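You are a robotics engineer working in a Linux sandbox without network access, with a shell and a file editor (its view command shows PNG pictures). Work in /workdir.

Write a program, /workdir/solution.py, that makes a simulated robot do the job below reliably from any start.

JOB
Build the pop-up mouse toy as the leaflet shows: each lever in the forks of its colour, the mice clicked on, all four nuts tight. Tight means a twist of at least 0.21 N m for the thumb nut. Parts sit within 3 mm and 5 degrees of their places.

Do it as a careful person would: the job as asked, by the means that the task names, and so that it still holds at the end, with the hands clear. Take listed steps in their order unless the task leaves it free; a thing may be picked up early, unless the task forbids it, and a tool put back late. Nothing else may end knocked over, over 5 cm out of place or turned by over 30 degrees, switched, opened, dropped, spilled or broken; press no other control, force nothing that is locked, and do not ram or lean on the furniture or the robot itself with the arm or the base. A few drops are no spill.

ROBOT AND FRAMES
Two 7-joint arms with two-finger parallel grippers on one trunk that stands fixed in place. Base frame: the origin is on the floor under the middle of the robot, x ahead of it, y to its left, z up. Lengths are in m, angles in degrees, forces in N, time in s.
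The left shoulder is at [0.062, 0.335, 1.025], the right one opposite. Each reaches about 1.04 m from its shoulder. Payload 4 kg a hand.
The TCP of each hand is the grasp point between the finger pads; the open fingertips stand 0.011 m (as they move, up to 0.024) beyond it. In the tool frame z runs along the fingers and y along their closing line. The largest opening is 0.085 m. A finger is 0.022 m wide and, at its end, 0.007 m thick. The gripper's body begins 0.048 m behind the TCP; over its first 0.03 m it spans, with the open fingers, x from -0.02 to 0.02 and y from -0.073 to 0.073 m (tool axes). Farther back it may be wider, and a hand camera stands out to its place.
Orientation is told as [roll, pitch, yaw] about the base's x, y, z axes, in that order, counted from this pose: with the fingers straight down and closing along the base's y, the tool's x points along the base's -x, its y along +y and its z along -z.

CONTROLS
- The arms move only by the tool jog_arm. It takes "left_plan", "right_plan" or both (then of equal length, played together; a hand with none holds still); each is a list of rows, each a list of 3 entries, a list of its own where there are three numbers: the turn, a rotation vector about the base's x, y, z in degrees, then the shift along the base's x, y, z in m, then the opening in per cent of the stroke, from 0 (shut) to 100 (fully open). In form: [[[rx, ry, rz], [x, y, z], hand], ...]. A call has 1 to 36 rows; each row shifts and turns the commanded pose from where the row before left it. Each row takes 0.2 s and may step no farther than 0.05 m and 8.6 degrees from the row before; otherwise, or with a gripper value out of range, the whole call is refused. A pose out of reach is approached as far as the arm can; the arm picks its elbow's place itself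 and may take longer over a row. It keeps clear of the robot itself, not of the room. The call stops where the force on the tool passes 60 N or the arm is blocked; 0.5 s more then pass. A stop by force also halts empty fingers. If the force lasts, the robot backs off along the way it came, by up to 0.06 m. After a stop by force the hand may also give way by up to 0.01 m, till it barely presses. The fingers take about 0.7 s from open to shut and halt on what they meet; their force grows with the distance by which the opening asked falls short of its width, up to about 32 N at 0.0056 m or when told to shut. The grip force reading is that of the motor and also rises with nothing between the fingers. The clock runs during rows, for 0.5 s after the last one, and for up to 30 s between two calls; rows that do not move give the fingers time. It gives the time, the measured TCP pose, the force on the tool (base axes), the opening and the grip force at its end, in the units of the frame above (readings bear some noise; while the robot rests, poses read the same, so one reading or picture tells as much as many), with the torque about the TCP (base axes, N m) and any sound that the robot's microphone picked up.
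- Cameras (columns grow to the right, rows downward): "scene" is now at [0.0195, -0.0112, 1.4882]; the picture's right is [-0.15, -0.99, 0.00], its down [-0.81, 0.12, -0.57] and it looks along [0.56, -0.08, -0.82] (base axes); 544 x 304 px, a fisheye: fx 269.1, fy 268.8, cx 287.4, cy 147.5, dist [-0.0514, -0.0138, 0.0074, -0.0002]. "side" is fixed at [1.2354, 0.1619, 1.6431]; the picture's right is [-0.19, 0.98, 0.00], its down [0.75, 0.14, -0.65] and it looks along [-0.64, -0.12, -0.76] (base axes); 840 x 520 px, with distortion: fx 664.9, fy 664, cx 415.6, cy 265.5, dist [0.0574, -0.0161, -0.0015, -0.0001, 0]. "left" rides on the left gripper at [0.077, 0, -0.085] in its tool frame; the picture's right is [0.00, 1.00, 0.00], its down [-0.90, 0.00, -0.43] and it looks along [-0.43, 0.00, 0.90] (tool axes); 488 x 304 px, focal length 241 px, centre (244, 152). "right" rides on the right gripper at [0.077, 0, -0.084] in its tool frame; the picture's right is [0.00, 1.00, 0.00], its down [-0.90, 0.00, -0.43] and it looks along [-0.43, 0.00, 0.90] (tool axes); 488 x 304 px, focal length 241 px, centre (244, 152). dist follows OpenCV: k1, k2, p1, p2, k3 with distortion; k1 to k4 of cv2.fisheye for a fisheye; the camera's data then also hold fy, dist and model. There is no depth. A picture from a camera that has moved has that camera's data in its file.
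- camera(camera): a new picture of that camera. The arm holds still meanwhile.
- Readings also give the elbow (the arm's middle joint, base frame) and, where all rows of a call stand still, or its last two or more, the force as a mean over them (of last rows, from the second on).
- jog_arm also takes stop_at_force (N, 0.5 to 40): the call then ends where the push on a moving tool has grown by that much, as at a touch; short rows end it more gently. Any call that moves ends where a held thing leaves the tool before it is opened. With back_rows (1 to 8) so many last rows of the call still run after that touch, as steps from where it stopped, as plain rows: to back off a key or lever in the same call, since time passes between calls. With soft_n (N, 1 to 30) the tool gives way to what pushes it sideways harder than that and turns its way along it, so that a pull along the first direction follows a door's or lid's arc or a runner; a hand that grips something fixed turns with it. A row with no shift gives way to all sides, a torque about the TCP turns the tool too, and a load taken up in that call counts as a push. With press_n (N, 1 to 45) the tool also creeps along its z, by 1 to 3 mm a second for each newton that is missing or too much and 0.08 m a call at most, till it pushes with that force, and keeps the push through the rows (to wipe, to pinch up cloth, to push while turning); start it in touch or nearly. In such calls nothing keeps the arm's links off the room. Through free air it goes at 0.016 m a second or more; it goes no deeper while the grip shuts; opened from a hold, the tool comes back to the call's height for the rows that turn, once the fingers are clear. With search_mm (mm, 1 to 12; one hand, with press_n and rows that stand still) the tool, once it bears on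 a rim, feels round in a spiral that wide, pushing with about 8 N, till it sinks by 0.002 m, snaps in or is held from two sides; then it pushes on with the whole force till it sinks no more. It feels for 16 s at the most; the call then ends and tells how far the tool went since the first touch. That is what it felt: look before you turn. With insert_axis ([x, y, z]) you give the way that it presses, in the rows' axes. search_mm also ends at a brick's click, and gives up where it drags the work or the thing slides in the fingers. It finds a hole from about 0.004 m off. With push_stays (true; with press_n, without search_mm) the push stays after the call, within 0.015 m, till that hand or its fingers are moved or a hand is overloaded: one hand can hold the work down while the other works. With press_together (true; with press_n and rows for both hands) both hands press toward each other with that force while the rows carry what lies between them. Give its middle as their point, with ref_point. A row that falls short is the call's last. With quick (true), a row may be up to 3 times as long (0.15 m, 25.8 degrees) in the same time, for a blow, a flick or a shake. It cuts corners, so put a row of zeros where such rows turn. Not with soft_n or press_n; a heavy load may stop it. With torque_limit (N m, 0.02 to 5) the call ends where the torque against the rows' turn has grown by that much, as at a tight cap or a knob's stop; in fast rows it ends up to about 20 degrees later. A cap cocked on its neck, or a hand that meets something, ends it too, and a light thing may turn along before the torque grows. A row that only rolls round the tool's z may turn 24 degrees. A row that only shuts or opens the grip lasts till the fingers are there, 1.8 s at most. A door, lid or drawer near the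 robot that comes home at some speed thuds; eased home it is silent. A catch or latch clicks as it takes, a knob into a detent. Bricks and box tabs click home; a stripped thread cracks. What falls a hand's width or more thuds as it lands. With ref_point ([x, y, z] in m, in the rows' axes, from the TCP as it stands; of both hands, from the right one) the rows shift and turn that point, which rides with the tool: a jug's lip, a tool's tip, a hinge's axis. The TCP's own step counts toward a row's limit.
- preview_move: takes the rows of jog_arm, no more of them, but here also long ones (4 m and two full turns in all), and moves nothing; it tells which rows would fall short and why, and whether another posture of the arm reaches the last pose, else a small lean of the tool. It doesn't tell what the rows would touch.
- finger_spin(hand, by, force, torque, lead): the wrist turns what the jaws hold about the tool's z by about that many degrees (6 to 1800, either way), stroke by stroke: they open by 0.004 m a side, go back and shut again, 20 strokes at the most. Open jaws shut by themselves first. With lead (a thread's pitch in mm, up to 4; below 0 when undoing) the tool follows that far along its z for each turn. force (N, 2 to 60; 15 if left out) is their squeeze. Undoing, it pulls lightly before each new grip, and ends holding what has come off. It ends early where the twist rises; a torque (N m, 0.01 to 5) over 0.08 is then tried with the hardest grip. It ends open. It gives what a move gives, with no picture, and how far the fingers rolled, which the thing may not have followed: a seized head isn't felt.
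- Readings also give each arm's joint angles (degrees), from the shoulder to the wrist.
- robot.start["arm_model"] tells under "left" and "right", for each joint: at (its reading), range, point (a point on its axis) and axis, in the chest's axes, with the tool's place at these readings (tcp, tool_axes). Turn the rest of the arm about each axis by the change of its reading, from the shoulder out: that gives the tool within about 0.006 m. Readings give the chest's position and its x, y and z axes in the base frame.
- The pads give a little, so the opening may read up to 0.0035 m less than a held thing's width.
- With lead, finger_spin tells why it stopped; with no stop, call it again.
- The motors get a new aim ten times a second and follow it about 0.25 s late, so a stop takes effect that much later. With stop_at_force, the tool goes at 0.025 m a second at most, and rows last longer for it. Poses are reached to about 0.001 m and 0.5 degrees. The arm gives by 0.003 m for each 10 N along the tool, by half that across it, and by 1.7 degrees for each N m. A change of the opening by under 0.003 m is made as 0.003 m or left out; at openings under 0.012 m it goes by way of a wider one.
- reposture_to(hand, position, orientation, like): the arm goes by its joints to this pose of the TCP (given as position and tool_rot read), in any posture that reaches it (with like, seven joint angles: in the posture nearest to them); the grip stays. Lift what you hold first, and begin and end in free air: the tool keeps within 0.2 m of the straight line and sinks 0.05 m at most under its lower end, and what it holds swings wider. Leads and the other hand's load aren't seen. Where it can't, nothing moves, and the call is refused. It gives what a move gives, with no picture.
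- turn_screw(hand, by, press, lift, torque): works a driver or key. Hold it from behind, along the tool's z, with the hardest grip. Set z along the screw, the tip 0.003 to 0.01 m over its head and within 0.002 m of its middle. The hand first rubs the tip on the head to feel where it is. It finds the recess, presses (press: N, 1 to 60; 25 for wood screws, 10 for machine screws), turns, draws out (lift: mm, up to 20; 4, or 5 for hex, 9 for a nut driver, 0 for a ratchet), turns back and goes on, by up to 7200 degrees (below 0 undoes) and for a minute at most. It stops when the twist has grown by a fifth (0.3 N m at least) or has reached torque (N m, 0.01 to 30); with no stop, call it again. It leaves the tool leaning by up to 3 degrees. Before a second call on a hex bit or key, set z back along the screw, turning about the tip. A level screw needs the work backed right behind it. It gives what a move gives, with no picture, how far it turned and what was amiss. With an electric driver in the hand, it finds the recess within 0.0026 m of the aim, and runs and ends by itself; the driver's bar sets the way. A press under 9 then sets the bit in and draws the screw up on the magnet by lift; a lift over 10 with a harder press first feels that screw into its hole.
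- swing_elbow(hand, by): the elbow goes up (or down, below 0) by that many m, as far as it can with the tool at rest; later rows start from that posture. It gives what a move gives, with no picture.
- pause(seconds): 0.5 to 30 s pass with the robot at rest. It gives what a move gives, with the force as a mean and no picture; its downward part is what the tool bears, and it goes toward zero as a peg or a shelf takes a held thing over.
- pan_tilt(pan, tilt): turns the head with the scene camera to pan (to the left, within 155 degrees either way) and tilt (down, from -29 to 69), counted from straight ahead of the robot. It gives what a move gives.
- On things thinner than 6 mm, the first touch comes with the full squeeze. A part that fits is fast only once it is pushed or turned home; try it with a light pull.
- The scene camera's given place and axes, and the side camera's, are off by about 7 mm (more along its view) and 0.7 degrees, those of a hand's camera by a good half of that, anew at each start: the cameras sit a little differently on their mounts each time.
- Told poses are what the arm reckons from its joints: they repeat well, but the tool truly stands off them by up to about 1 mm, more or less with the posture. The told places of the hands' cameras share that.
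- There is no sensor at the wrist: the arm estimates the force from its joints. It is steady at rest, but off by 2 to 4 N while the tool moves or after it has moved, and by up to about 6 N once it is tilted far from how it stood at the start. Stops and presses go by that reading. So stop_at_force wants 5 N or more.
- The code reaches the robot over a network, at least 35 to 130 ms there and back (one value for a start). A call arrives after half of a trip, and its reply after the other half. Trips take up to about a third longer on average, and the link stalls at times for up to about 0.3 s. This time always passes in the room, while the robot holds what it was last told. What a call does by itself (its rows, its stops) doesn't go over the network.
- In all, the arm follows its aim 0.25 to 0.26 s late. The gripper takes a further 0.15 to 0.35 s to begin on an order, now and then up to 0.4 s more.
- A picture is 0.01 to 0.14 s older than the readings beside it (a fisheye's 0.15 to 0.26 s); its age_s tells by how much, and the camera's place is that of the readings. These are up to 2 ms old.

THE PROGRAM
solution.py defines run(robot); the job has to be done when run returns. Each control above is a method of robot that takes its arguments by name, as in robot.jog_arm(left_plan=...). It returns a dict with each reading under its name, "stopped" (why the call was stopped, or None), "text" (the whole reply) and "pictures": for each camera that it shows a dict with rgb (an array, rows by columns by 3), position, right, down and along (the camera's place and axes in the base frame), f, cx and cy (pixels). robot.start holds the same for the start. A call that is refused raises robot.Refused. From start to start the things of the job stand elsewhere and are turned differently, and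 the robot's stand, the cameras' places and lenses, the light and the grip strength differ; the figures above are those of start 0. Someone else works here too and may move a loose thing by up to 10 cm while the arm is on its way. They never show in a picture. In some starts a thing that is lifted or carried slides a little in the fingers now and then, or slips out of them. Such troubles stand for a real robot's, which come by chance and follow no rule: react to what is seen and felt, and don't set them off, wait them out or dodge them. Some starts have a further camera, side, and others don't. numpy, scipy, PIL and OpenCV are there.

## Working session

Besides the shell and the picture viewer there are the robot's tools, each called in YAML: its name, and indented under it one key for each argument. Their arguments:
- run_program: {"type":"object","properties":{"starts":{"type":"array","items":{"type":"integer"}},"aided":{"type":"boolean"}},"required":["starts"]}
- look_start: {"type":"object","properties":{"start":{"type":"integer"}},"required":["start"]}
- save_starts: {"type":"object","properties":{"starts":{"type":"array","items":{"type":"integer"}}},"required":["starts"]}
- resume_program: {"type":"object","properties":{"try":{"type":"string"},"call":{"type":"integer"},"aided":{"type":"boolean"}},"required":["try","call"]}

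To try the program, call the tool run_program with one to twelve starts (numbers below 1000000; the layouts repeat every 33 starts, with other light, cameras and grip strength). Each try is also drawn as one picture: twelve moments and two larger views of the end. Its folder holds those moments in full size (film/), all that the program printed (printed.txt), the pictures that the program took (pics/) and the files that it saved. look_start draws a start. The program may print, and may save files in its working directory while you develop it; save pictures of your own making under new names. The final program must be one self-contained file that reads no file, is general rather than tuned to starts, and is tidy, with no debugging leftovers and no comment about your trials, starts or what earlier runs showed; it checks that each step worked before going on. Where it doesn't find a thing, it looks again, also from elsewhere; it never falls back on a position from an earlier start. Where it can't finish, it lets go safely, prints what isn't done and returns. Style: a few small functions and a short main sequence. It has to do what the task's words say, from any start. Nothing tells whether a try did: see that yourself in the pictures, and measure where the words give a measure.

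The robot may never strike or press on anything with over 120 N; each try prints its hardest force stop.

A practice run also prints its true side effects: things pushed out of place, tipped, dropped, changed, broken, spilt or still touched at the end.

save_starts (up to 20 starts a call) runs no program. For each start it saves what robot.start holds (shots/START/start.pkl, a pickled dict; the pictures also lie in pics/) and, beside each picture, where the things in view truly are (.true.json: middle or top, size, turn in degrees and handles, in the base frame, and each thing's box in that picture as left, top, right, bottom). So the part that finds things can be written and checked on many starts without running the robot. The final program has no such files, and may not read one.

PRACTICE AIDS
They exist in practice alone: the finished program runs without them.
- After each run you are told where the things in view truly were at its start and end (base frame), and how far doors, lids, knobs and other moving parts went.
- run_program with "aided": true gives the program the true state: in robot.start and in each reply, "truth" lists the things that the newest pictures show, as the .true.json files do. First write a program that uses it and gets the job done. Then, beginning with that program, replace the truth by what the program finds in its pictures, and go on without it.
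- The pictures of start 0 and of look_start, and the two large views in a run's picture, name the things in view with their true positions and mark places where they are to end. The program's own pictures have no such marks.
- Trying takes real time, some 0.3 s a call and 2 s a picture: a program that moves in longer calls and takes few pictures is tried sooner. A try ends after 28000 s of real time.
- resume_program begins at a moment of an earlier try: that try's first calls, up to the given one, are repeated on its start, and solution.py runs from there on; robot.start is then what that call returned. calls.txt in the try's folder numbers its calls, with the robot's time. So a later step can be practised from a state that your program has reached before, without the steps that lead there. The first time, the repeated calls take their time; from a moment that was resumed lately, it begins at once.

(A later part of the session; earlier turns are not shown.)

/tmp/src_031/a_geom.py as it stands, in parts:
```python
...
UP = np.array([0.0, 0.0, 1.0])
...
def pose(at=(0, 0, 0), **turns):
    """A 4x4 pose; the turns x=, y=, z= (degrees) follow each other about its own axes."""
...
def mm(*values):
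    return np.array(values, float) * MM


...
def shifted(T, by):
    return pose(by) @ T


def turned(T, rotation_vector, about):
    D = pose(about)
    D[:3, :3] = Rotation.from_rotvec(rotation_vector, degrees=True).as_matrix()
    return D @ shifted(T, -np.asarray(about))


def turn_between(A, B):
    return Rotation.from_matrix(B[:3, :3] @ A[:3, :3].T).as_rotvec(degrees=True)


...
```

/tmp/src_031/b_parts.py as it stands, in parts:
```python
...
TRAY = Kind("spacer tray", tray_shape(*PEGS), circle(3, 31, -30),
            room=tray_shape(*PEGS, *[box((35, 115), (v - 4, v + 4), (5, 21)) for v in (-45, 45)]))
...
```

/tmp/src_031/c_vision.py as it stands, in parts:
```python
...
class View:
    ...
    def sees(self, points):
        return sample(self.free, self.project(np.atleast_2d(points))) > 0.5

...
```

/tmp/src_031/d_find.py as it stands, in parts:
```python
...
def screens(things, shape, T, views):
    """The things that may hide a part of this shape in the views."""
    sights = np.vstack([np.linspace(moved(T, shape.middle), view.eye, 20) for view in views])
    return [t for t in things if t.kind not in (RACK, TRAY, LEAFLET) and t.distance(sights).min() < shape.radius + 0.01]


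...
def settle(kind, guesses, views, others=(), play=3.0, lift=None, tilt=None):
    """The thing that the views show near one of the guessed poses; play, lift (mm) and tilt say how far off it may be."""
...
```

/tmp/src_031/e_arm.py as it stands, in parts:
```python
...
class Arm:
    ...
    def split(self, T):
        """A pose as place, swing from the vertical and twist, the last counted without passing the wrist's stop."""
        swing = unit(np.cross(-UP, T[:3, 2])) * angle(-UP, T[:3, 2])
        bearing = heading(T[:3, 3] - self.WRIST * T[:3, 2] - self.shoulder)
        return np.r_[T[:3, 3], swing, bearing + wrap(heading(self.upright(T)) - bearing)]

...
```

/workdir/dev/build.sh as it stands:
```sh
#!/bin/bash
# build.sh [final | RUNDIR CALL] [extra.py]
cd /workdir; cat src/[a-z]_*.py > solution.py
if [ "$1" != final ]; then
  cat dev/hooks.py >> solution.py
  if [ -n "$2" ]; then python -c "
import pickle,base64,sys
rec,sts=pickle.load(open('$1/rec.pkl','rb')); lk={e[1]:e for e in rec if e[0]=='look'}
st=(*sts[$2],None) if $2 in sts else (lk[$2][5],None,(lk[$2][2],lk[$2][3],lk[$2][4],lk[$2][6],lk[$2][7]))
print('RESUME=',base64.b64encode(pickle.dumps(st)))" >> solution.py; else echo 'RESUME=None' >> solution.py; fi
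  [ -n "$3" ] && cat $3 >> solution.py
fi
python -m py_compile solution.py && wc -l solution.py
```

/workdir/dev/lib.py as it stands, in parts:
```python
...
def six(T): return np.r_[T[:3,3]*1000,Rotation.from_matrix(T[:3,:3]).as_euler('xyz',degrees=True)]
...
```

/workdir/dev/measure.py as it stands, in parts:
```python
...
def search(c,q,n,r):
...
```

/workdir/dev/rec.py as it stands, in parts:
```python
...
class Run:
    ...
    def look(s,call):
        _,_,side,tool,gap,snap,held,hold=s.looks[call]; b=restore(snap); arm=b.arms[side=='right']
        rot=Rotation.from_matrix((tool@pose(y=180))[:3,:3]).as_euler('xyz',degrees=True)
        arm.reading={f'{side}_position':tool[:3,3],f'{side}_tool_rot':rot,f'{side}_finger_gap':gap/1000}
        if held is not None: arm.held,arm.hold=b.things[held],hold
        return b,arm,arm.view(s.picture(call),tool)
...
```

```bash
cd /workdir/dev; export OMP_NUM_THREADS=1 OPENBLAS_NUM_THREADS=1; grep -n 'see_around.*spacer tray\|^==\|^- nudge\|^- set_down\|^- draw' ../runs/031_start211/log.txt | cut -c1-150 | head -60; RAW=1 Z=1.6 C=2 python rec.py /tmp/o.png 031_start211 394 443 445 500
```

```text
8:== survey
31:== make_room (state at call 44, t69)
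50:- set_down
56:- draw_base
74:== red lever (state at call 69, t125)
115:== green lever (state at call 86, t155)
156:== blue lever (state at call 103, t191)
197:== white lever (state at call 120, t224)
239:== mouse on the red lever (state at call 137, t261)
256:- set_down
278:- set_down
337:== mouse on the green lever (state at call 183, t353)
353:- set_down
409:== mouse on the blue lever (state at call 216, t418)
460:== mouse on the white lever (state at call 239, t458)
477:- set_down
537:== rear left spacer (state at call 276, t533)
544:see_around 0.1s spacer tray d[0.6 -0.0 0.6][-0.2 -0.1 -0.0]
577:== rear right spacer (state at call 293, t572)
584:see_around 0.1s spacer tray d[0.0 0.5 -0.1][0.2 0.0 -0.0]
617:== front left spacer (state at call 310, t609)
625:see_around 0.3s spacer tray d[0.2 -0.0 0.7][-0.1 -0.3 0.1] board d[0.7 -0.4 -1.5][-0.5 0.1 0.2]
658:== front right spacer (state at call 327, t649)
697:== cheese board (state at call 344, t689)
706:see_around 0.3s spacer tray d[0.5 -0.9 -0.4][-0.1 -0.3 -0.0] nut d[1.0 -0.3 2.8][5.1 1.5 1.9]
742:== rear left nut (state at call 363, t725)
760:- set_down
810:== rear right nut (state at call 391, t966)
903:== front left nut (state at call 441, t1245)
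932:== survey
977:== make_room (state at call 498, t1377)
978:== front left nut (state at call 498, t1377)
989:see_around 0.0s spacer tray d[-0.5 -2.2 -0.7][0.0 -0.0 0.1]
1039:== survey
1062:== make_room (state at call 566, t1671)
1063:== front left nut (state at call 566, t1671)
1103:== front right nut (state at call 582, t1742)
1112:== survey
1163:== make_room (state at call 635, t1862)
1164:== front right nut (state at call 635, t1862)
1173:== survey
1213:== make_room (state at call 685, t1978)
1214:== front right nut (state at call 685, t1978)
1223:== survey
1268:== make_room (state at call 738, t2103)
1269:- draw_base
1294:== survey
1317:== make_room (state at call 794, t2197)
1318:- draw_base
1338:== survey
1389:== make_room (state at call 851, t2334)
1390:- draw_base
1411:== survey
1443:== make_room (state at call 905, t2450)
1444:- draw_base
1464:== survey
1506:== make_room (state at call 960, t2568)
1507:- draw_base
1530:== survey
1554:== make_room (state at call 1012, t2664)
```

View /tmp/o.png

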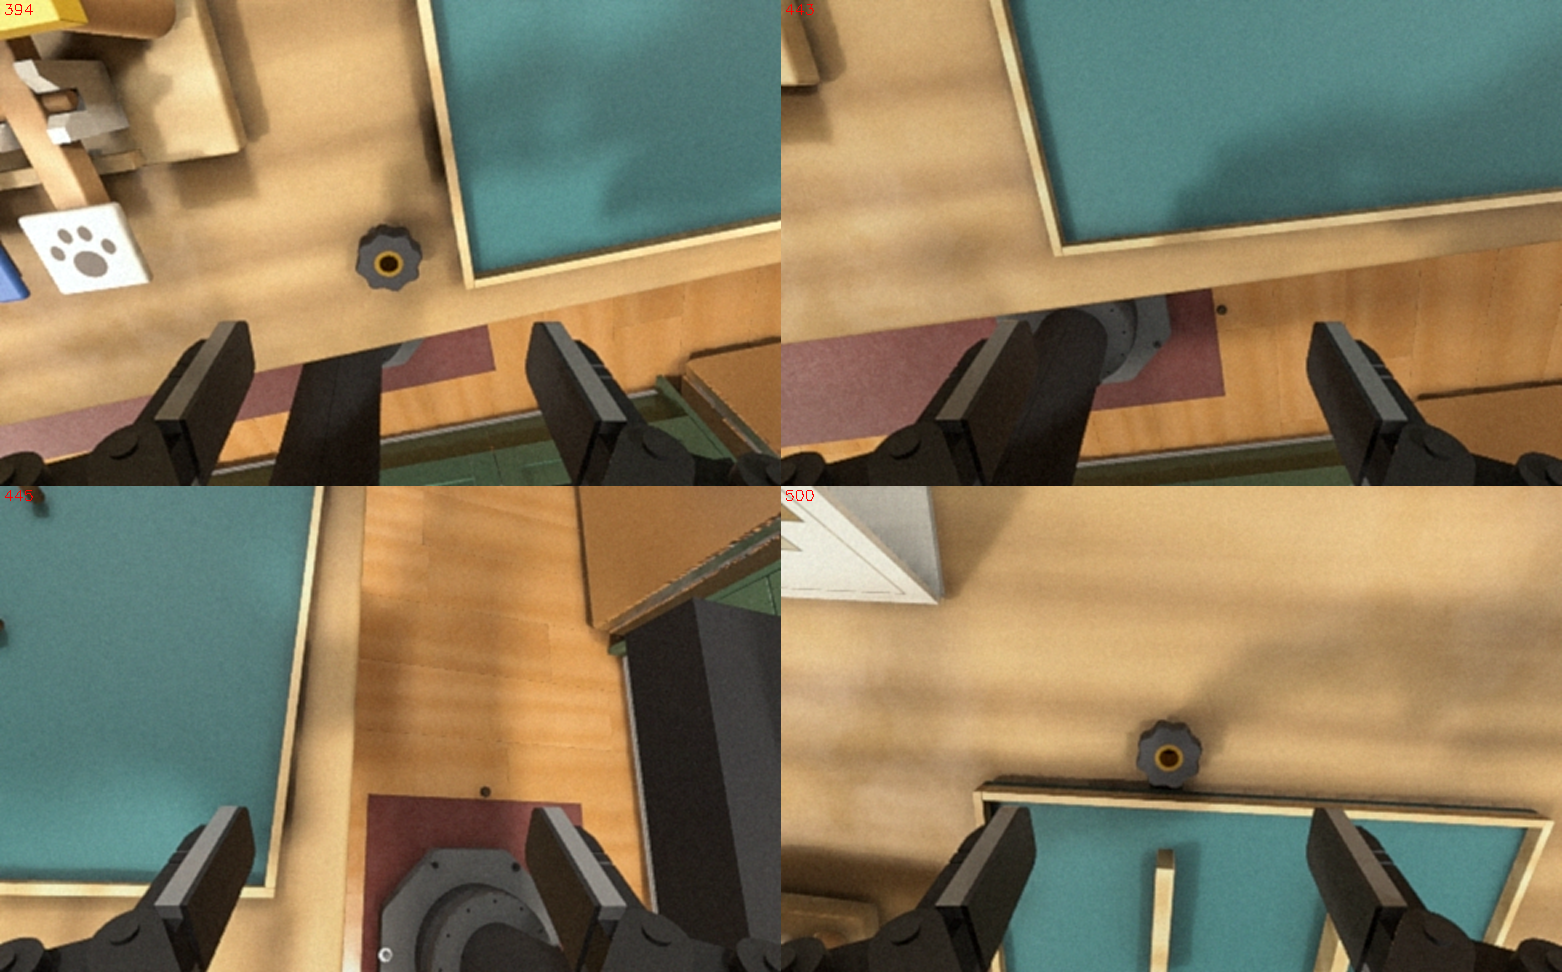

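```bash
cd /workdir/dev; export OMP_NUM_THREADS=1 OPENBLAS_NUM_THREADS=1; sed -n 697,775p ../runs/031_start211/log.txt | sed 's/ q\[[^]]*\]//; s/ M\[[^]]*\]//' | cut -c1-200; RAW=1 Z=1.6 C=2 python rec.py /tmp/o.png 031_start211 $(python -c "
from rec import *
r=Run('031_start211'); print(*[c for c in r.looks if 340<c<372][:6])")
```

```text
== cheese board (state at call 344, t689)
- approach
plan 0.0s board right w33 pick [653.3 -418.7 791.2 -179.6 0.9 90.1] lean 1 put [598.7 -96.0 840.4 -179.8 0.2 83.4] lean 0 final True
  #345 t693 jog_ar r 12  p[653.2 -418.4 840.6] r[-0.5 -0.9 -89.9] F[-1.6 1.6 0.9] g85.1  
    settle board 0.92 0.3s
see_part board [685.6 -396.3 771.2 -0.5 -0.2 -0.0] d[1.0 -0.3 1.8][0.4 -0.6 -0.1] 
    settle spacer tray 0.77 0.1s
    settle nut 0.73 0.2s
    settle nut 0.00 0.1s
see_around 0.3s spacer tray d[0.5 -0.9 -0.4][-0.1 -0.3 -0.0] nut d[1.0 -0.3 2.8][5.1 1.5 1.9]
plan 0.0s board right w33 pick [654.1 -419.1 792.5 179.8 0.5 90.0] lean 1 put [598.7 -96.0 840.4 -179.8 0.2 83.4] lean 0 final True
- grip
  #347 t696 jog_ar r 4  p[654.1 -419.6 841.1] r[0.2 -0.6 -89.9] F[0.4 1.6 -0.7] g47.2  
  #348 t697 jog_ar r 2  p[654.0 -418.9 817.9] r[0.2 -0.6 -89.9] F[-1.0 1.2 0.0] g47.2  
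  #349 t700 jog_ar r 8 {'stop_at_force': 7} p[654.1 -419.0 792.3] r[0.1 -0.6 -89.9] F[-1.0 0.7 0.0] g47.2  
  #350 t701 jog_ar r 3  p[654.1 -418.8 792.2] r[0.1 -0.6 -90.3] F[-0.1 2.8 -1.2] g33.3  heard: thud
- line_up
  #351 t706 jog_ar r 19  p[598.5 -95.8 883.1] r[-0.4 -0.1 -96.5] F[-1.0 0.5 -0.8] g33.3  heard: thud
see_held [631.9 -77.0 863.0 0.2 0.2 -6.3] d[-0.3 -0.5 1.4][0.2 -0.3 0.2] score 0.82 
    settle base 0.66 0.5s
see_base [617.2 -76.2 750.0 0.0 -0.1 -6.7] d[0.8 -0.9 0.9][0.2 -0.4 -0.2] 
- lower
  #353 t709 jog_ar r 4  p[599.8 -96.7 865.1] r[0.0 -0.2 -97.0] F[-1.8 1.7 -0.7] g33.3  
  #354 t713 jog_ar r 20 {'stop_at_force': 6} p[598.9 -96.3 847.2] r[-0.1 -0.3 -97.0] F[-0.2 0.0 -1.8] g33.3 STOP row 17 (right hand) touch 
over board [-0.4 0.2 7.2]
- slide_home
  #355 t714 jog_ar r 1  p[600.2 -96.5 849.8] r[0.0 -0.3 -97.0] F[-0.8 -0.1 -1.1] g33.3  
  #356 t716 jog_ar r 4 {'stop_at_force': 7} p[600.0 -96.4 844.2] r[0.1 0.7 -97.0] F[0.2 1.0 5.5] g33.3  
over board [0.7 0.1 4.2]
  #357 t717 jog_ar r 1  p[600.4 -97.5 846.9] r[-0.1 -0.2 -96.8] F[-0.4 1.7 -2.1] g33.3  
  #358 t719 jog_ar r 3 {'stop_at_force': 8} p[600.2 -96.4 841.8] r[-0.1 -0.8 -96.6] F[-2.4 2.3 2.2] g33.3  
over board [0.9 0.1 1.8]
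  #359 t720 jog_ar r 1  p[600.5 -96.7 842.4] r[-0.2 -0.6 -96.6] F[-2.2 1.0 -0.2] g33.3  
over board [1.2 -0.2 2.4]
- let_go
  #360 t722 jog_ar r 3  p[600.0 -96.4 842.7] r[-0.2 -0.7 -96.7] F[0.9 0.0 1.9] g39.2  
  #361 t724 jog_ar r 4  p[599.8 -96.5 877.4] r[-0.2 -0.7 -96.7] F[-1.7 -0.1 -2.5] g39.2  
  #362 t725 jog_ar r 4  p[600.1 -96.3 892.4] r[-0.3 -0.7 -96.7] F[-2.4 0.9 -0.9] g84.8  
    settle base 0.64 0.6s
see_base [617.4 -77.0 750.2 -0.2 -0.4 -6.4] d[0.2 -0.9 0.2][-0.2 -0.2 0.4] 
    settle board 0.86 0.6s
    settle board 0.87 0.8s
see_part board [633.6 -78.8 820.2 -0.4 0.4 -6.3] d[0.7 -0.8 0.1][-0.3 0.5 0.4] 
misfit cheese board [0.7 -0.2 -0.2 -0.2 0.7 0.1] across 0.7 up -0.2 turn 0.7 fast False 
inspect cheese board True
== rear left nut (state at call 363, t725)
- approach
plan 0.9s nut right w29 pick [709.6 -243.6 775.8 -177.5 0.8 92.7] lean 3 put [520.0 136.0 782.2 180.0 0.0 30.0] lean 0 final False
  #364 t731 jog_ar r 8  p[709.2 -243.5 825.4] r[-2.4 -0.9 -87.0] F[-0.5 2.0 -0.7] g84.8  
    settle nut 0.69 0.2s
    settle nut 0.69 0.1s
    settle nut 0.69 0.2s
    settle nut 0.51 0.3s
    settle nut 0.52 0.2s
see_part nut [710.7 -244.6 757.6 0.0 -0.1 93.3] d[1.9 -0.7 1.4][2.8 -1.3 90.5] 
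    settle spacer tray 0.67 0.1s
see_around 0.1s
plan 0.9s nut right w29 pick [710.7 -244.7 777.2 -180.0 -0.1 93.3] lean 0 put [520.0 136.0 782.2 180.0 0.0 30.0] lean 0 final False
- grip
  #366 t736 jog_ar r 4  p[710.9 -244.5 826.0] r[0.1 0.0 -86.7] F[-1.0 1.2 -2.2] g43.2  
  #367 t737 jog_ar r 2  p[710.5 -244.8 801.2] r[0.0 0.0 -86.7] F[-1.5 -1.5 0.9] g43.2  
  #368 t739 jog_ar r 8 {'stop_at_force': 7} p[710.6 -244.5 777.0] r[0.1 0.5 -86.7] F[-1.2 1.8 -1.8] g43.2  
  #369 t741 jog_ar r 3  p[711.1 -244.7 777.7] r[0.1 0.5 -86.7] F[-1.1 1.7 -1.7] g28.8  
- set_down
  #370 t747 jog_ar r 24  p[519.9 136.4 812.4] r[0.1 0.1 -149.7] F[0.6 2.2 -0.2] g28.8  
  #371 t750 jog_ar r 12 {'stop_at_force': 6} p[520.0 136.3 782.7] r[0.1 0.1 -149.7] F[-0.7 1.6 -0.7] g28.8  
- let_go
  #372 t752 jog_ar r 3  p[520.0 136.3 782.7] r[0.1 0.1 -150.2] F[0.2 2.3 -0.6] g42.9  
  #373 t753 jog_ar r 4  p[519.8 136.0 817.6] r[0.1 0.1 -150.2] F[-0.6 1.6 -1.2] g42.9  
- approach
plan 0.5s nut left w29 pick [520.0 136.0 782.2 180.0 0.0 15.0] lean 0 put [678.0 21.2 855.2 179.7 -0.3 8.6] lean 0 final True
  #374 t759 jog_ar r 22  p[399.6 -560.1 999.8] r[0.1 -0.3 155.2] F[-1.2 0.9 0.5] g42.9  
  #375 t764 jog_ar l 15  p[519.8 135.9 832.3] r[0.0 0.1 -164.8] F[-0.1 -1.9 -1.5] g84.8  
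    settle nut 0.78 0.2s
    settle nut 0.78 0.1s
    settle nut 0.79 0.2s
    settle nut 0.56 0.3s
    settle nut 0.60 0.2s
see_part nut [520.8 136.0 762.6 -0.0 0.1 163.9] d[0.8 -0.0 -0.0][-0.1 -0.0 133.9] 
```

View /tmp/o.png

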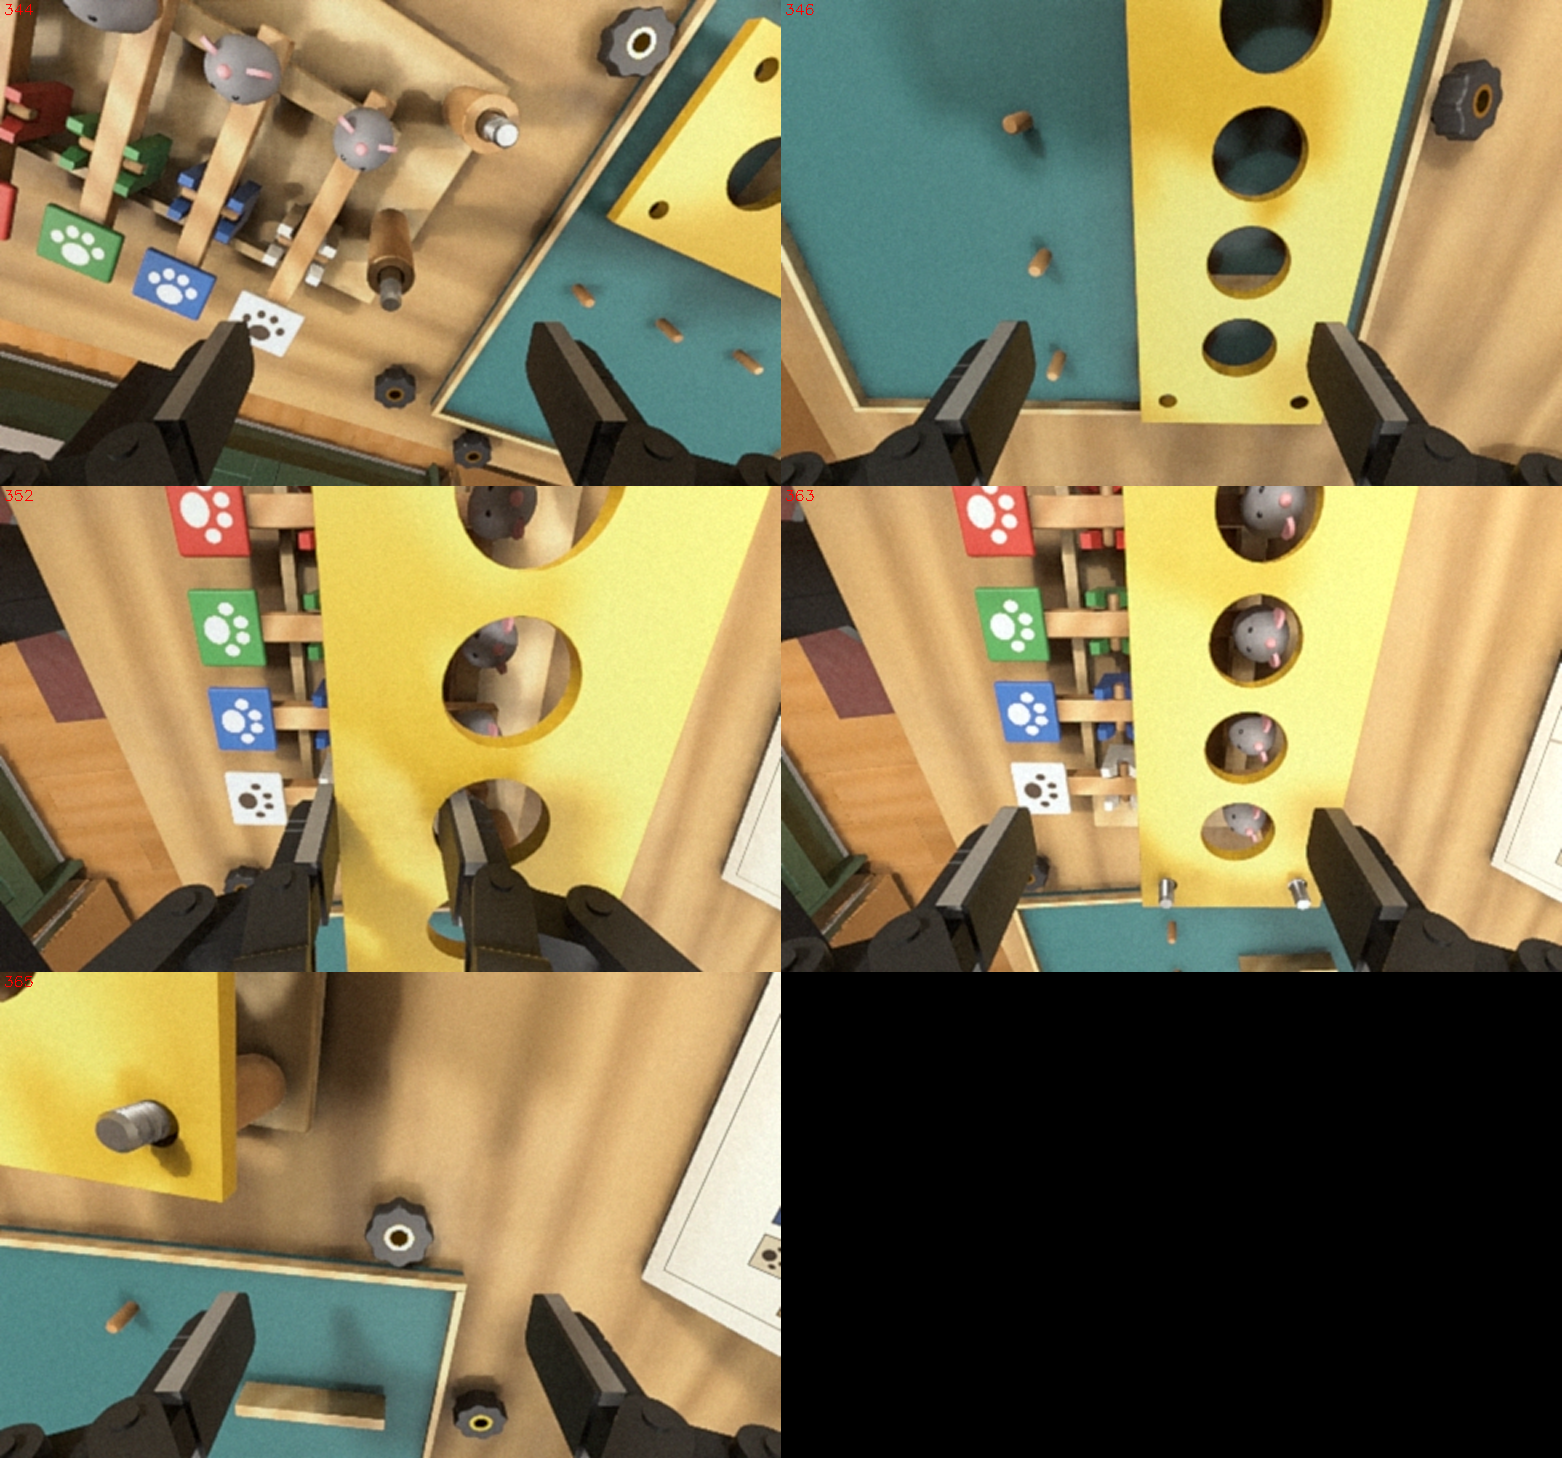

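```bash
cd /workdir/dev; export OMP_NUM_THREADS=1 OPENBLAS_NUM_THREADS=1; grep -H 'thud' ../runs/0[23]*/log.txt | sed 's/ q\[[^]]*\]//; s/ M\[[^]]*\]//; s/..\/runs\///' | cut -c1-190 | head -30; cat > t1.py <<'E'
from rec import *
r=Run('031_start211')
for c in sorted(r.looks):
  if 325<c<400:
    b,arm,v=r.look(c); t=b.trays[1]
    if v.sees(t.cloud).mean()<.08: continue
    s=settle(TRAY,[t.pose,shifted(turned(t.pose,UP*-1.8,t.pose[:3,3]),mm(-16,-2,0)),shifted(t.pose,mm(-8,0,0))],[v],b.screens(t,v),lift=1,tilt=.2)
    print(c,round(s.score,2),six(s.pose),round(v.sees(t.cloud).mean(),2))
E
python t1.py
```

```text
021_start154/log.txt:  #502 t1392 jog_ar r 22  p[740.4 -74.0 891.8] r[-7.7 18.8 -156.8] F[-1.0 2.3 -2.7] g0.0 STOP row 8 (right hand): the held thing left the tool heard: thud
023_start145/log.txt:  #53 t117 jog_ar r 10  p[476.4 32.6 848.2] r[0.0 0.2 -149.9] F[2.6 0.4 -1.4] g34.0  heard: thud, thud, thud
023_start145/log.txt:  #107 t228 jog_ar r 10  p[521.4 128.6 887.4] r[0.2 0.1 -137.6] F[2.0 -1.4 -0.2] g34.0  heard: thud
023_start145/log.txt:  #334 t627 jog_ar l 13  p[539.4 132.4 815.2] r[0.0 17.2 177.3] F[-1.1 -0.2 1.3] g27.2  heard: thud
023_start145/log.txt:  #520 t1006 jog_ar l 12  p[639.9 -55.7 887.0] r[0.6 9.5 172.0] F[-1.2 1.6 2.1] g26.9  heard: thud
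023_start146/log.txt:  #213 t396 jog_ar r 19  p[470.5 -91.1 806.0] r[0.1 -30.0 -60.0] F[0.9 0.9 1.1] g27.2  heard: thud
023_start147/log.txt:  #195 t398 jog_ar l 13  p[681.5 352.6 890.8] r[29.6 -14.7 -136.1] F[-0.1 0.3 1.0] g26.8  heard: thud
023_start147/log.txt:  #386 t755 jog_ar l 18  p[565.9 463.1 887.9] r[26.3 -38.9 -143.4] F[-1.0 0.5 4.2] g26.8  heard: thud
023_start147/log.txt:  #705 t1392 jog_ar r 10  p[672.0 3.1 917.6] r[-0.1 9.8 -149.2] F[-0.3 0.2 0.6] g24.9  heard: thud
023_start147/log.txt:  #871 t1730 jog_ar r 7  p[613.9 -154.4 917.8] r[0.2 -0.1 -170.4] F[0.5 -1.1 -0.4] g24.4  heard: thud
023_start148/log.txt:  #63 t142 jog_ar r 14  p[593.1 193.7 888.2] r[5.0 26.1 -114.3] F[1.4 0.8 -0.8] g26.7  heard: thud
023_start148/log.txt:  #563 t1159 jog_ar l 12  p[644.8 -95.7 886.2] r[-0.2 9.6 175.7] F[-1.6 2.0 -1.8] g17.0  heard: thud
023_start148/log.txt:  #656 t1357 jog_ar r 19  p[580.7 161.0 889.6] r[42.2 -25.6 -84.3] F[1.2 -1.9 -0.4] g27.3  heard: thud
023_start148/log.txt:  #723 t1504 jog_ar r 22  p[576.2 -311.3 811.2] r[0.3 -30.1 -150.3] F[2.2 -0.3 1.8] g26.7  heard: thud
023_start148/log.txt:  #775 t1600 jog_ar l 12  p[658.3 -1.3 886.3] r[0.2 -0.7 -158.7] F[-1.6 -0.4 0.3] g26.7  heard: thud
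023_start148/log.txt:  #1279 t2502 jog_ar l 8  p[685.0 34.6 892.4] r[-0.4 -0.1 179.3] F[-0.4 -0.5 -0.4] g34.4  heard: thud
025_start150/log.txt:  #208 t399 jog_ar l 28  p[652.6 29.3 887.9] r[2.9 4.0 135.5] F[0.5 -0.1 -1.3] g0.0 STOP row 20 (left hand): the held thing left the tool heard: thud
025_start150/log.txt:  #209 t400 jog_ar l 3  p[652.7 29.1 888.4] r[2.9 4.1 135.6] F[0.3 -0.1 -1.2] g6.0  heard: thud, thud, thud, thud
025_start157/log.txt:  #411 t793 jog_ar r 12  p[601.8 -248.6 917.4] r[0.3 -0.4 -153.8] F[1.6 -0.3 -0.2] g0.0 STOP row 7 (right hand): the held thing left the tool heard: thud
025_start158/log.txt:  #242 t458 jog_ar l 22  p[482.6 46.1 889.5] r[21.7 10.3 93.7] F[-1.9 1.3 -1.0] g0.0 STOP row 14 (left hand): the held thing left the tool heard: thud
029_start165/log.txt:  #1571 t3068 jog_ar l 4  p[705.4 226.4 850.9] r[-0.1 19.9 -172.5] F[0.7 -2.4 -1.2] g36.4  heard: thud
029_start166/log.txt:  #285 t583 jog_ar l 5  p[617.1 272.7 820.2] r[-6.4 -5.9 113.7] F[0.1 1.3 -0.2] g27.3  heard: thud, thud
031_start211/log.txt:  #350 t701 jog_ar r 3  p[654.1 -418.8 792.2] r[0.1 -0.6 -90.3] F[-0.1 2.8 -1.2] g33.3  heard: thud
031_start211/log.txt:  #351 t706 jog_ar r 19  p[598.5 -95.8 883.1] r[-0.4 -0.1 -96.5] F[-1.0 0.5 -0.8] g33.3  heard: thud
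329 0.86 [ 610.28 -396.74  749.14   -0.28   -0.11   -0.04] 0.11
335 0.8 [ 608.74 -395.67  750.63   -0.25    0.06    0.07] 0.54
344 0.82 [ 609.6  -395.68  750.89   -0.67   -0.16    0.28] 0.42
346 0.77 [ 610.09 -396.53  748.91   -0.48   -0.39    0.01] 0.6
352 0.4 [ 593.31 -398.38  750.47   -0.65   -0.27    0.76] 0.09
363 0.76 [ 594.04 -399.03  751.46   -0.45   -0.37   -1.69] 0.28
365 0.78 [ 593.91 -397.68  751.45   -0.63   -0.31   -1.73] 0.35
394 0.87 [ 594.76 -396.48  750.56   -0.46    0.04   -1.59] 0.15
```

```bash
cd /workdir; cat > solution.py <<'E'
def run(robot):
    def look(tag):
        for cam in ("right", "scene"):
            r = robot.camera(camera=cam)
            print(tag, cam, [(t["name"], t.get("centre"), t.get("yaw")) for t in r.get("truth") or [] if "nut" in t["name"] or "tray" in t["name"] or "board" in t["name"]])
    look("before")
    r = robot.jog_arm(right_plan=[[[0, 0, 0], [0, 0, 0], 0]] * 3)
    print([l for l in r["text"].split("\n") if "heard" in l])
    look("after")
E
```

```text
(no output)
```

resume_program:
  try: "031_start211"
  call: 349
  aided: true

```text
start 211: the program ran to its end; ended at 702 s after 5 calls; force stops 0; side effects: toy nut3 on the floor; toy cheese is still touched; picture: runs/032_start211/film.png
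truly, at the start (base frame, m): toy base middle [0.639, -0.075, 0.795], turned -96.0 degrees; red paddle lever middle [0.654, 0.183, 0.78], turned -90.0 degrees; green paddle lever middle [0.701, 0.372, 0.775], turned -157.0 degrees; blue paddle lever middle [0.654, 0.119, 0.78], turned -90.0 degrees; white paddle lever middle [0.654, 0.247, 0.78], turned -90.0 degrees; wooden spacer middle [0.473, -0.595, 0.778], turned -43.0 degrees; wooden spacer middle [0.59, -0.363, 0.783], turned -90.0 degrees; wooden spacer middle [0.59, -0.427, 0.783], turned -90.0 degrees; wooden spacer middle [0.602, -0.514, 0.783], turned -147.0 degrees; cheese board middle [0.685, -0.395, 0.775], turned -90.0 degrees; mouse head middle [0.605, 0.291, 0.767], turned -153.0 degrees; mouse head middle [0.52, 0.247, 0.768], turned -90.0 degrees; mouse head middle [0.791, 0.058, 0.76], turned 18.0 degrees; mouse head middle [0.463, -0.021, 0.76], turned -171.0 degrees; thumb nut middle [0.478, -0.109, 0.757], turned 125.0 degrees; thumb nut middle [0.71, -0.244, 0.757], turned -177.0 degrees
truly, at the end (base frame, m): toy base middle [0.616, -0.075, 0.795], turned -97.0 degrees; red paddle lever middle [0.591, -0.002, 0.795], turned -96.0 degrees; green paddle lever middle [0.586, -0.049, 0.795], turned -96.0 degrees; blue paddle lever middle [0.58, -0.093, 0.795], turned -97.0 degrees; white paddle lever middle [0.575, -0.14, 0.795], turned -97.0 degrees; wooden spacer middle [0.586, -0.176, 0.792], turned -44.0 degrees; wooden spacer middle [0.678, 0.023, 0.792], turned -91.0 degrees; wooden spacer middle [0.654, -0.184, 0.792], turned -52.0 degrees; wooden spacer middle [0.61, 0.03, 0.792], turned -99.0 degrees; cheese board middle [0.685, -0.396, 0.776], turned -90.0 degrees; mouse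 head middle [0.631, -0.146, 0.814], turned -96.0 degrees; mouse head middle [0.636, -0.1, 0.815], turned -96.0 degrees; mouse head middle [0.646, -0.008, 0.814], turned -96.0 degrees; mouse head middle [0.641, -0.055, 0.815], turned -96.0 degrees; thumb nut middle [0.476, -0.228, 0.757], turned 180.0 degrees; thumb nut middle [0.71, -0.244, 0.757], turned -177.0 degrees
before right [('cheese board', [0.685, -0.395, 0.775], -90.0), ('thumb nut', [0.476, -0.228, 0.757], 180.0), ('thumb nut', [0.71, -0.244, 0.757], -177.0)]
before scene [('cheese board', [0.685, -0.395, 0.775], -90.0), ('thumb nut', [0.476, -0.228, 0.757], 180.0), ('thumb nut', [0.71, -0.244, 0.757], -177.0)]
['heard: thud']
after right [('cheese board', [0.685, -0.396, 0.776], -90.0), ('thumb nut', [0.476, -0.228, 0.757], 180.0), ('thumb nut', [0.71, -0.244, 0.757], -177.0)]
after scene [('cheese board', [0.685, -0.396, 0.776], -90.0), ('thumb nut', [0.476, -0.228, 0.757], 180.0), ('thumb nut', [0.71, -0.244, 0.757], -177.0)]
```

```bash
cd /workdir; dev/build.sh; ls runs/032_start211/pics | tail -14; python - <<'E'
import cv2,glob,numpy as np,os
fs=sorted(glob.glob('runs/032_start211/pics/*.png'),key=lambda f:int(os.path.basename(f).split('_')[0]))[-4:]
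I=[cv2.resize(cv2.imread(f),(880,520),interpolation=cv2.INTER_CUBIC) for f in fs]
cv2.imwrite('/tmp/o.png',np.vstack([np.hstack(I[:2]),np.hstack(I[2:])]))
E
```

```text
1878 solution.py
399_right.json
399_right.png
400_scene.json
400_scene.png
402_right.json
402_right.png
403_scene.json
403_scene.png
```

View /tmp/o.png

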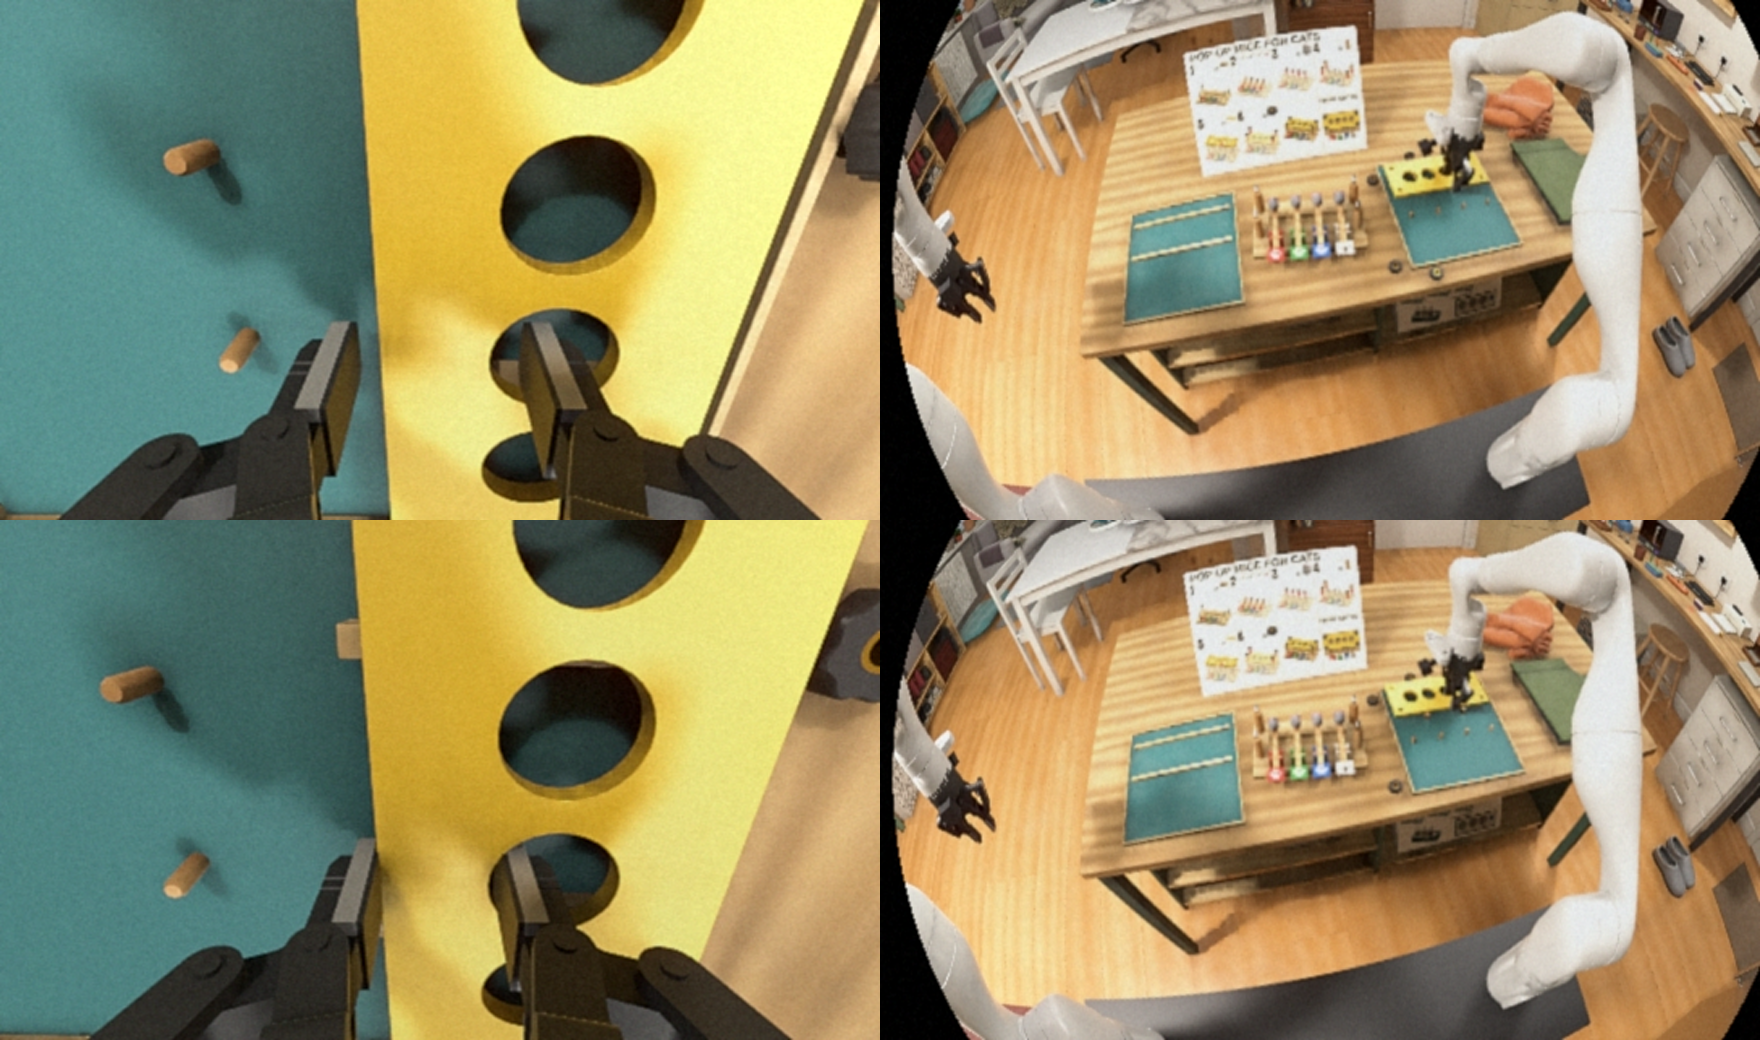

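```bash
cd /workdir/dev; export OMP_NUM_THREADS=1 OPENBLAS_NUM_THREADS=1; cat > t1.py <<'E'
from rec import *
import re
for d in sys.argv[1:]:
  d=os.path.basename(d)
  try: r=Run(d)
  except Exception: continue
  L=open(r.dir+'/log.txt').read(); m=re.search(r'== cheese board \(state at call (\d+)',L)
  if not m: continue
  c0=int(m[1]); out=[]; T0=None
  pl=re.search(r'plan \S+ board (\w+) w33 pick (\[.*?\])',L[m.end():])
  for c in sorted(r.looks):
    if c0<c<c0+70 and len(out)<3:
      b,arm,v=r.look(c); t=b.trays[1]
      if v.sees(t.cloud).mean()<.12: continue
      s=settle(TRAY,[t.pose]+[shifted(t.pose,mm(x,0,0)) for x in(-16,-8,8,16)],[v],b.screens(t,v),lift=1,tilt=.2)
      if s.score<.6: continue
      T0=t.pose if T0 is None else T0
      out.append(f'{c-c0}: {(s.pose-T0)[:2,3].round(4)*1000} {turn_between(T0,s.pose)[2]:.1f}')
  print(d,pl and pl[2],*out,flush=True)
E
python t1.py ../runs/025_* ../runs/026_* ../runs/030_* ../runs/031_*
```

```text
025_start149 [603.4 -321.1 792.0 179.5 0.0 90.1] 2: [-0.1 -0.9] 0.1 15: [-1.8 -3.2] -1.1 44: [ 1.3 -0.2] -0.0
025_start151 [602.3 -322.1 792.1 180.0 -0.1 90.0] 2: [-0.   0.5] 0.2 15: [-1.9 -1.8] -0.4 18: [1.  1.2] 0.3
025_start153 [603.9 -221.9 792.1 179.6 0.3 90.1] 2: [-0.2 -0.1] 0.0 15: [-0.3  0.5] -0.8 45: [0.5 0.7] 0.1
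025_start157 [653.6 -317.4 792.6 179.8 0.1 89.8] 2: [0.9 0.4] 0.3 17: [0.1 0.5] -0.0 20: [-0.9  1.1] 0.1
025_start158 [653.0 -367.5 791.3 -179.9 -0.0 90.2] 2: [ 0.2 -0.9] 0.1 15: [ 0.9 -0.2] 0.2 38: [0.5 0.1] -0.1
026_start159 [703.3 -322.2 792.3 -179.9 0.1 90.0] 2: [ 0.  -0.3] 0.2 15: [1.2 1.7] 0.0 18: [-0.7  0.7] -0.2
026_start160 [702.3 -271.7 792.7 -180.0 0.1 89.9] 2: [ 0.  -0.2] -0.1 15: [ 1.5 -1.1] -0.0 18: [ 1.3 -0.3] 0.1
026_start163 [751.2 -266.6 791.6 -179.9 -0.3 89.8] 2: [ 0.6 -0.9] -0.1 19: [-1.8 -1.1] -0.2 22: [1.5 0.2] 0.5
026_start164 [754.7 -268.4 793.9 179.3 -0.2 90.0] 2: [ 0.7 -0.5] -0.0 8: [ 2.1 -4.5] 0.2 45: [-0.5 -2. ] 0.2
026_start178 [652.3 -419.0 792.8 -179.6 0.3 90.3] 2: [ 0. -1.] 0.1 15: [ 0.3 -3. ] -0.4 17: [ 1.4 -2. ] -0.0
026_start179 [652.7 -272.0 791.2 179.8 0.2 89.9] 2: [-0.9  0.5] 0.1 15: [-0.6 -0.4] -0.4 18: [-0.5 -0.5] 0.2
030_start202 [603.8 -269.5 792.1 179.8 0.7 90.1] 2: [-0.5  0. ] -0.0 15: [0.4 0.4] -0.4 18: [-0.2  0.2] 0.1
030_start203 [653.3 -367.8 791.7 179.4 -0.4 89.9] 2: [-0.4 -0.1] 0.1 15: [-1.9  0.7] -0.4 53: [-0.5 -0.1] -0.0
030_start204 [752.2 -318.5 791.6 -179.1 0.2 90.1] 2: [ 1.2 -0.8] -0.0 8: [ 1.1 -0.1] -0.2 17: [ 1.8 -0.9] 0.0
030_start205 [700.4 -318.9 791.7 -178.7 0.1 90.2] 2: [ 1.1 -0.2] 0.1 8: [ 2.1 -0.1] -0.4 15: [ 1.9 -0.4] -0.5
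030_start206 [753.0 -218.0 794.3 179.7 -0.0 90.0] 2: [-0.1 -0.3] 0.0 15: [-0.2 -0.1] -0.0 36: [-0.  -0.2] -0.1
030_start207 [755.5 -274.1 791.4 179.6 0.3 91.8] 2: [ 0.5 -0.5] 0.0 15: [2.  0.8] 0.2 18: [-0.7  0.1] -0.1
031_start208 [604.5 -371.9 792.4 178.7 0.3 90.1] 2: [-1.3 -1.1] 0.0 15: [-1.8  1.3] -0.7 18: [-0.5 -0.8] -0.2
031_start209 [653.7 -368.1 792.2 179.4 -0.1 90.1] 2: [-0.7 -1.5] 0.1 8: [-0.4  0.6] 0.2 15: [ 0.8 -1.6] 0.1
031_start210 [704.8 -329.4 791.6 -179.7 0.1 89.9] 2: [ 0.5 -1.5] 0.1 21: [-0.2 -1.9] -0.5 48: [0.7 0.5] 0.0
031_start211 [653.3 -418.7 791.2 -179.6 0.9 90.1] 2: [ 0.5 -0.9] -0.0 19: [-15.6  -3.4] -1.7 21: [-15.7  -2. ] -1.8
031_start212 [651.4 -318.4 793.3 -178.8 0.3 90.2] 2: [ 1.5 -0.4] -0.0 15: [ 3.5 -0.8] -0.1 18: [1.7 2.4] -0.2
031_start213 [703.0 -217.9 792.4 -179.8 -0.1 90.0] 2: [-0.2 -0.4] -0.1 15: [ 0.5 -0.6] -0.2 18: [-0.  -0.7] 0.0
031_start214 [703.1 -372.2 791.5 179.7 -0.0 90.0] 2: [-0.5 -0.7] 0.1 15: [-0.9 -1.9] 0.1 17: [ 0.3 -0.7] 0.0
```

```bash
cd /workdir; cat > solution.py <<'E'
import numpy as np, cv2
def run(robot):
    def look(tag):
        I = robot.camera(camera="right")["pictures"]["right"]["rgb"].astype(int)
        m = (I[..., 0] > I[..., 1] + 10)[:140, :170]
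        y, x = np.nonzero(m)
        print(tag, round(x.mean(), 1), round(y.mean(), 1))
    look("before")
    for g in (41, 36, 32, 28, 0):
        r = robot.jog_arm(right_plan=[[[0, 0, 0], [0, 0, 0], g / 0.85]] * 3)
        print(g, r["right_finger_gap"], r["right_finger_force"], r["right_wrist_force"], [l for l in r["text"].split("\n") if "heard" in l])
        look("after")
E
```

```text
(no output)
```

resume_program:
  try: "031_start211"
  call: 349

```text
start 211: the program ran to its end; ended at 707 s after 11 calls; force stops 1, the hardest at 60 N; side effects: toy cheese is still touched; picture: runs/033_start211/film.png
truly, at the start (base frame, m): toy base middle [0.639, -0.075, 0.795], turned -96.0 degrees; red paddle lever middle [0.654, 0.183, 0.78], turned -90.0 degrees; green paddle lever middle [0.701, 0.372, 0.775], turned -157.0 degrees; blue paddle lever middle [0.654, 0.119, 0.78], turned -90.0 degrees; white paddle lever middle [0.654, 0.247, 0.78], turned -90.0 degrees; wooden spacer middle [0.473, -0.595, 0.778], turned -43.0 degrees; wooden spacer middle [0.59, -0.363, 0.783], turned -90.0 degrees; wooden spacer middle [0.59, -0.427, 0.783], turned -90.0 degrees; wooden spacer middle [0.602, -0.514, 0.783], turned -147.0 degrees; cheese board middle [0.685, -0.395, 0.775], turned -90.0 degrees; mouse head middle [0.605, 0.291, 0.767], turned -153.0 degrees; mouse head middle [0.52, 0.247, 0.768], turned -90.0 degrees; mouse head middle [0.791, 0.058, 0.76], turned 18.0 degrees; mouse head middle [0.463, -0.021, 0.76], turned -171.0 degrees; thumb nut middle [0.478, -0.109, 0.757], turned 125.0 degrees; thumb nut middle [0.71, -0.244, 0.757], turned -177.0 degrees
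truly, at the end (base frame, m): toy base middle [0.616, -0.075, 0.795], turned -97.0 degrees; red paddle lever middle [0.591, -0.002, 0.795], turned -96.0 degrees; green paddle lever middle [0.586, -0.049, 0.795], turned -96.0 degrees; blue paddle lever middle [0.58, -0.093, 0.795], turned -97.0 degrees; white paddle lever middle [0.575, -0.14, 0.795], turned -97.0 degrees; wooden spacer middle [0.586, -0.176, 0.792], turned -44.0 degrees; wooden spacer middle [0.678, 0.023, 0.792], turned -91.0 degrees; wooden spacer middle [0.654, -0.184, 0.792], turned -52.0 degrees; wooden spacer middle [0.61, 0.03, 0.792], turned -99.0 degrees; cheese board middle [0.692, -0.399, 0.78], turned -99.0 degrees; mouse head middle [0.631, -0.146, 0.814], turned -96.0 degrees; mouse head middle [0.636, -0.1, 0.815], turned -96.0 degrees; mouse head middle [0.646, -0.008, 0.814], turned -96.0 degrees; mouse head middle [0.641, -0.055, 0.815], turned -96.0 degrees; thumb nut middle [0.476, -0.228, 0.757], turned 180.0 degrees; thumb nut middle [0.71, -0.244, 0.757], turned -177.0 degrees
before 105.1 91.5
41 0.0413 0.1 [-0.3, 2.5, 0.8] []
after 104.2 92.6
36 0.0365 0.1 [-0.3, 2.6, 0.8] []
after 104.2 92.6
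32 0.0352 21.8 [-0.2, 2.2, -0.5] []
after 97.5 92.3
28 0.0347 29.7 [-1.2, 1.1, -1.9] []
after 97.5 90.1
0 0.0347 37.2 [-0.5, 1.3, 0.4] []
after 96.9 90.1
```

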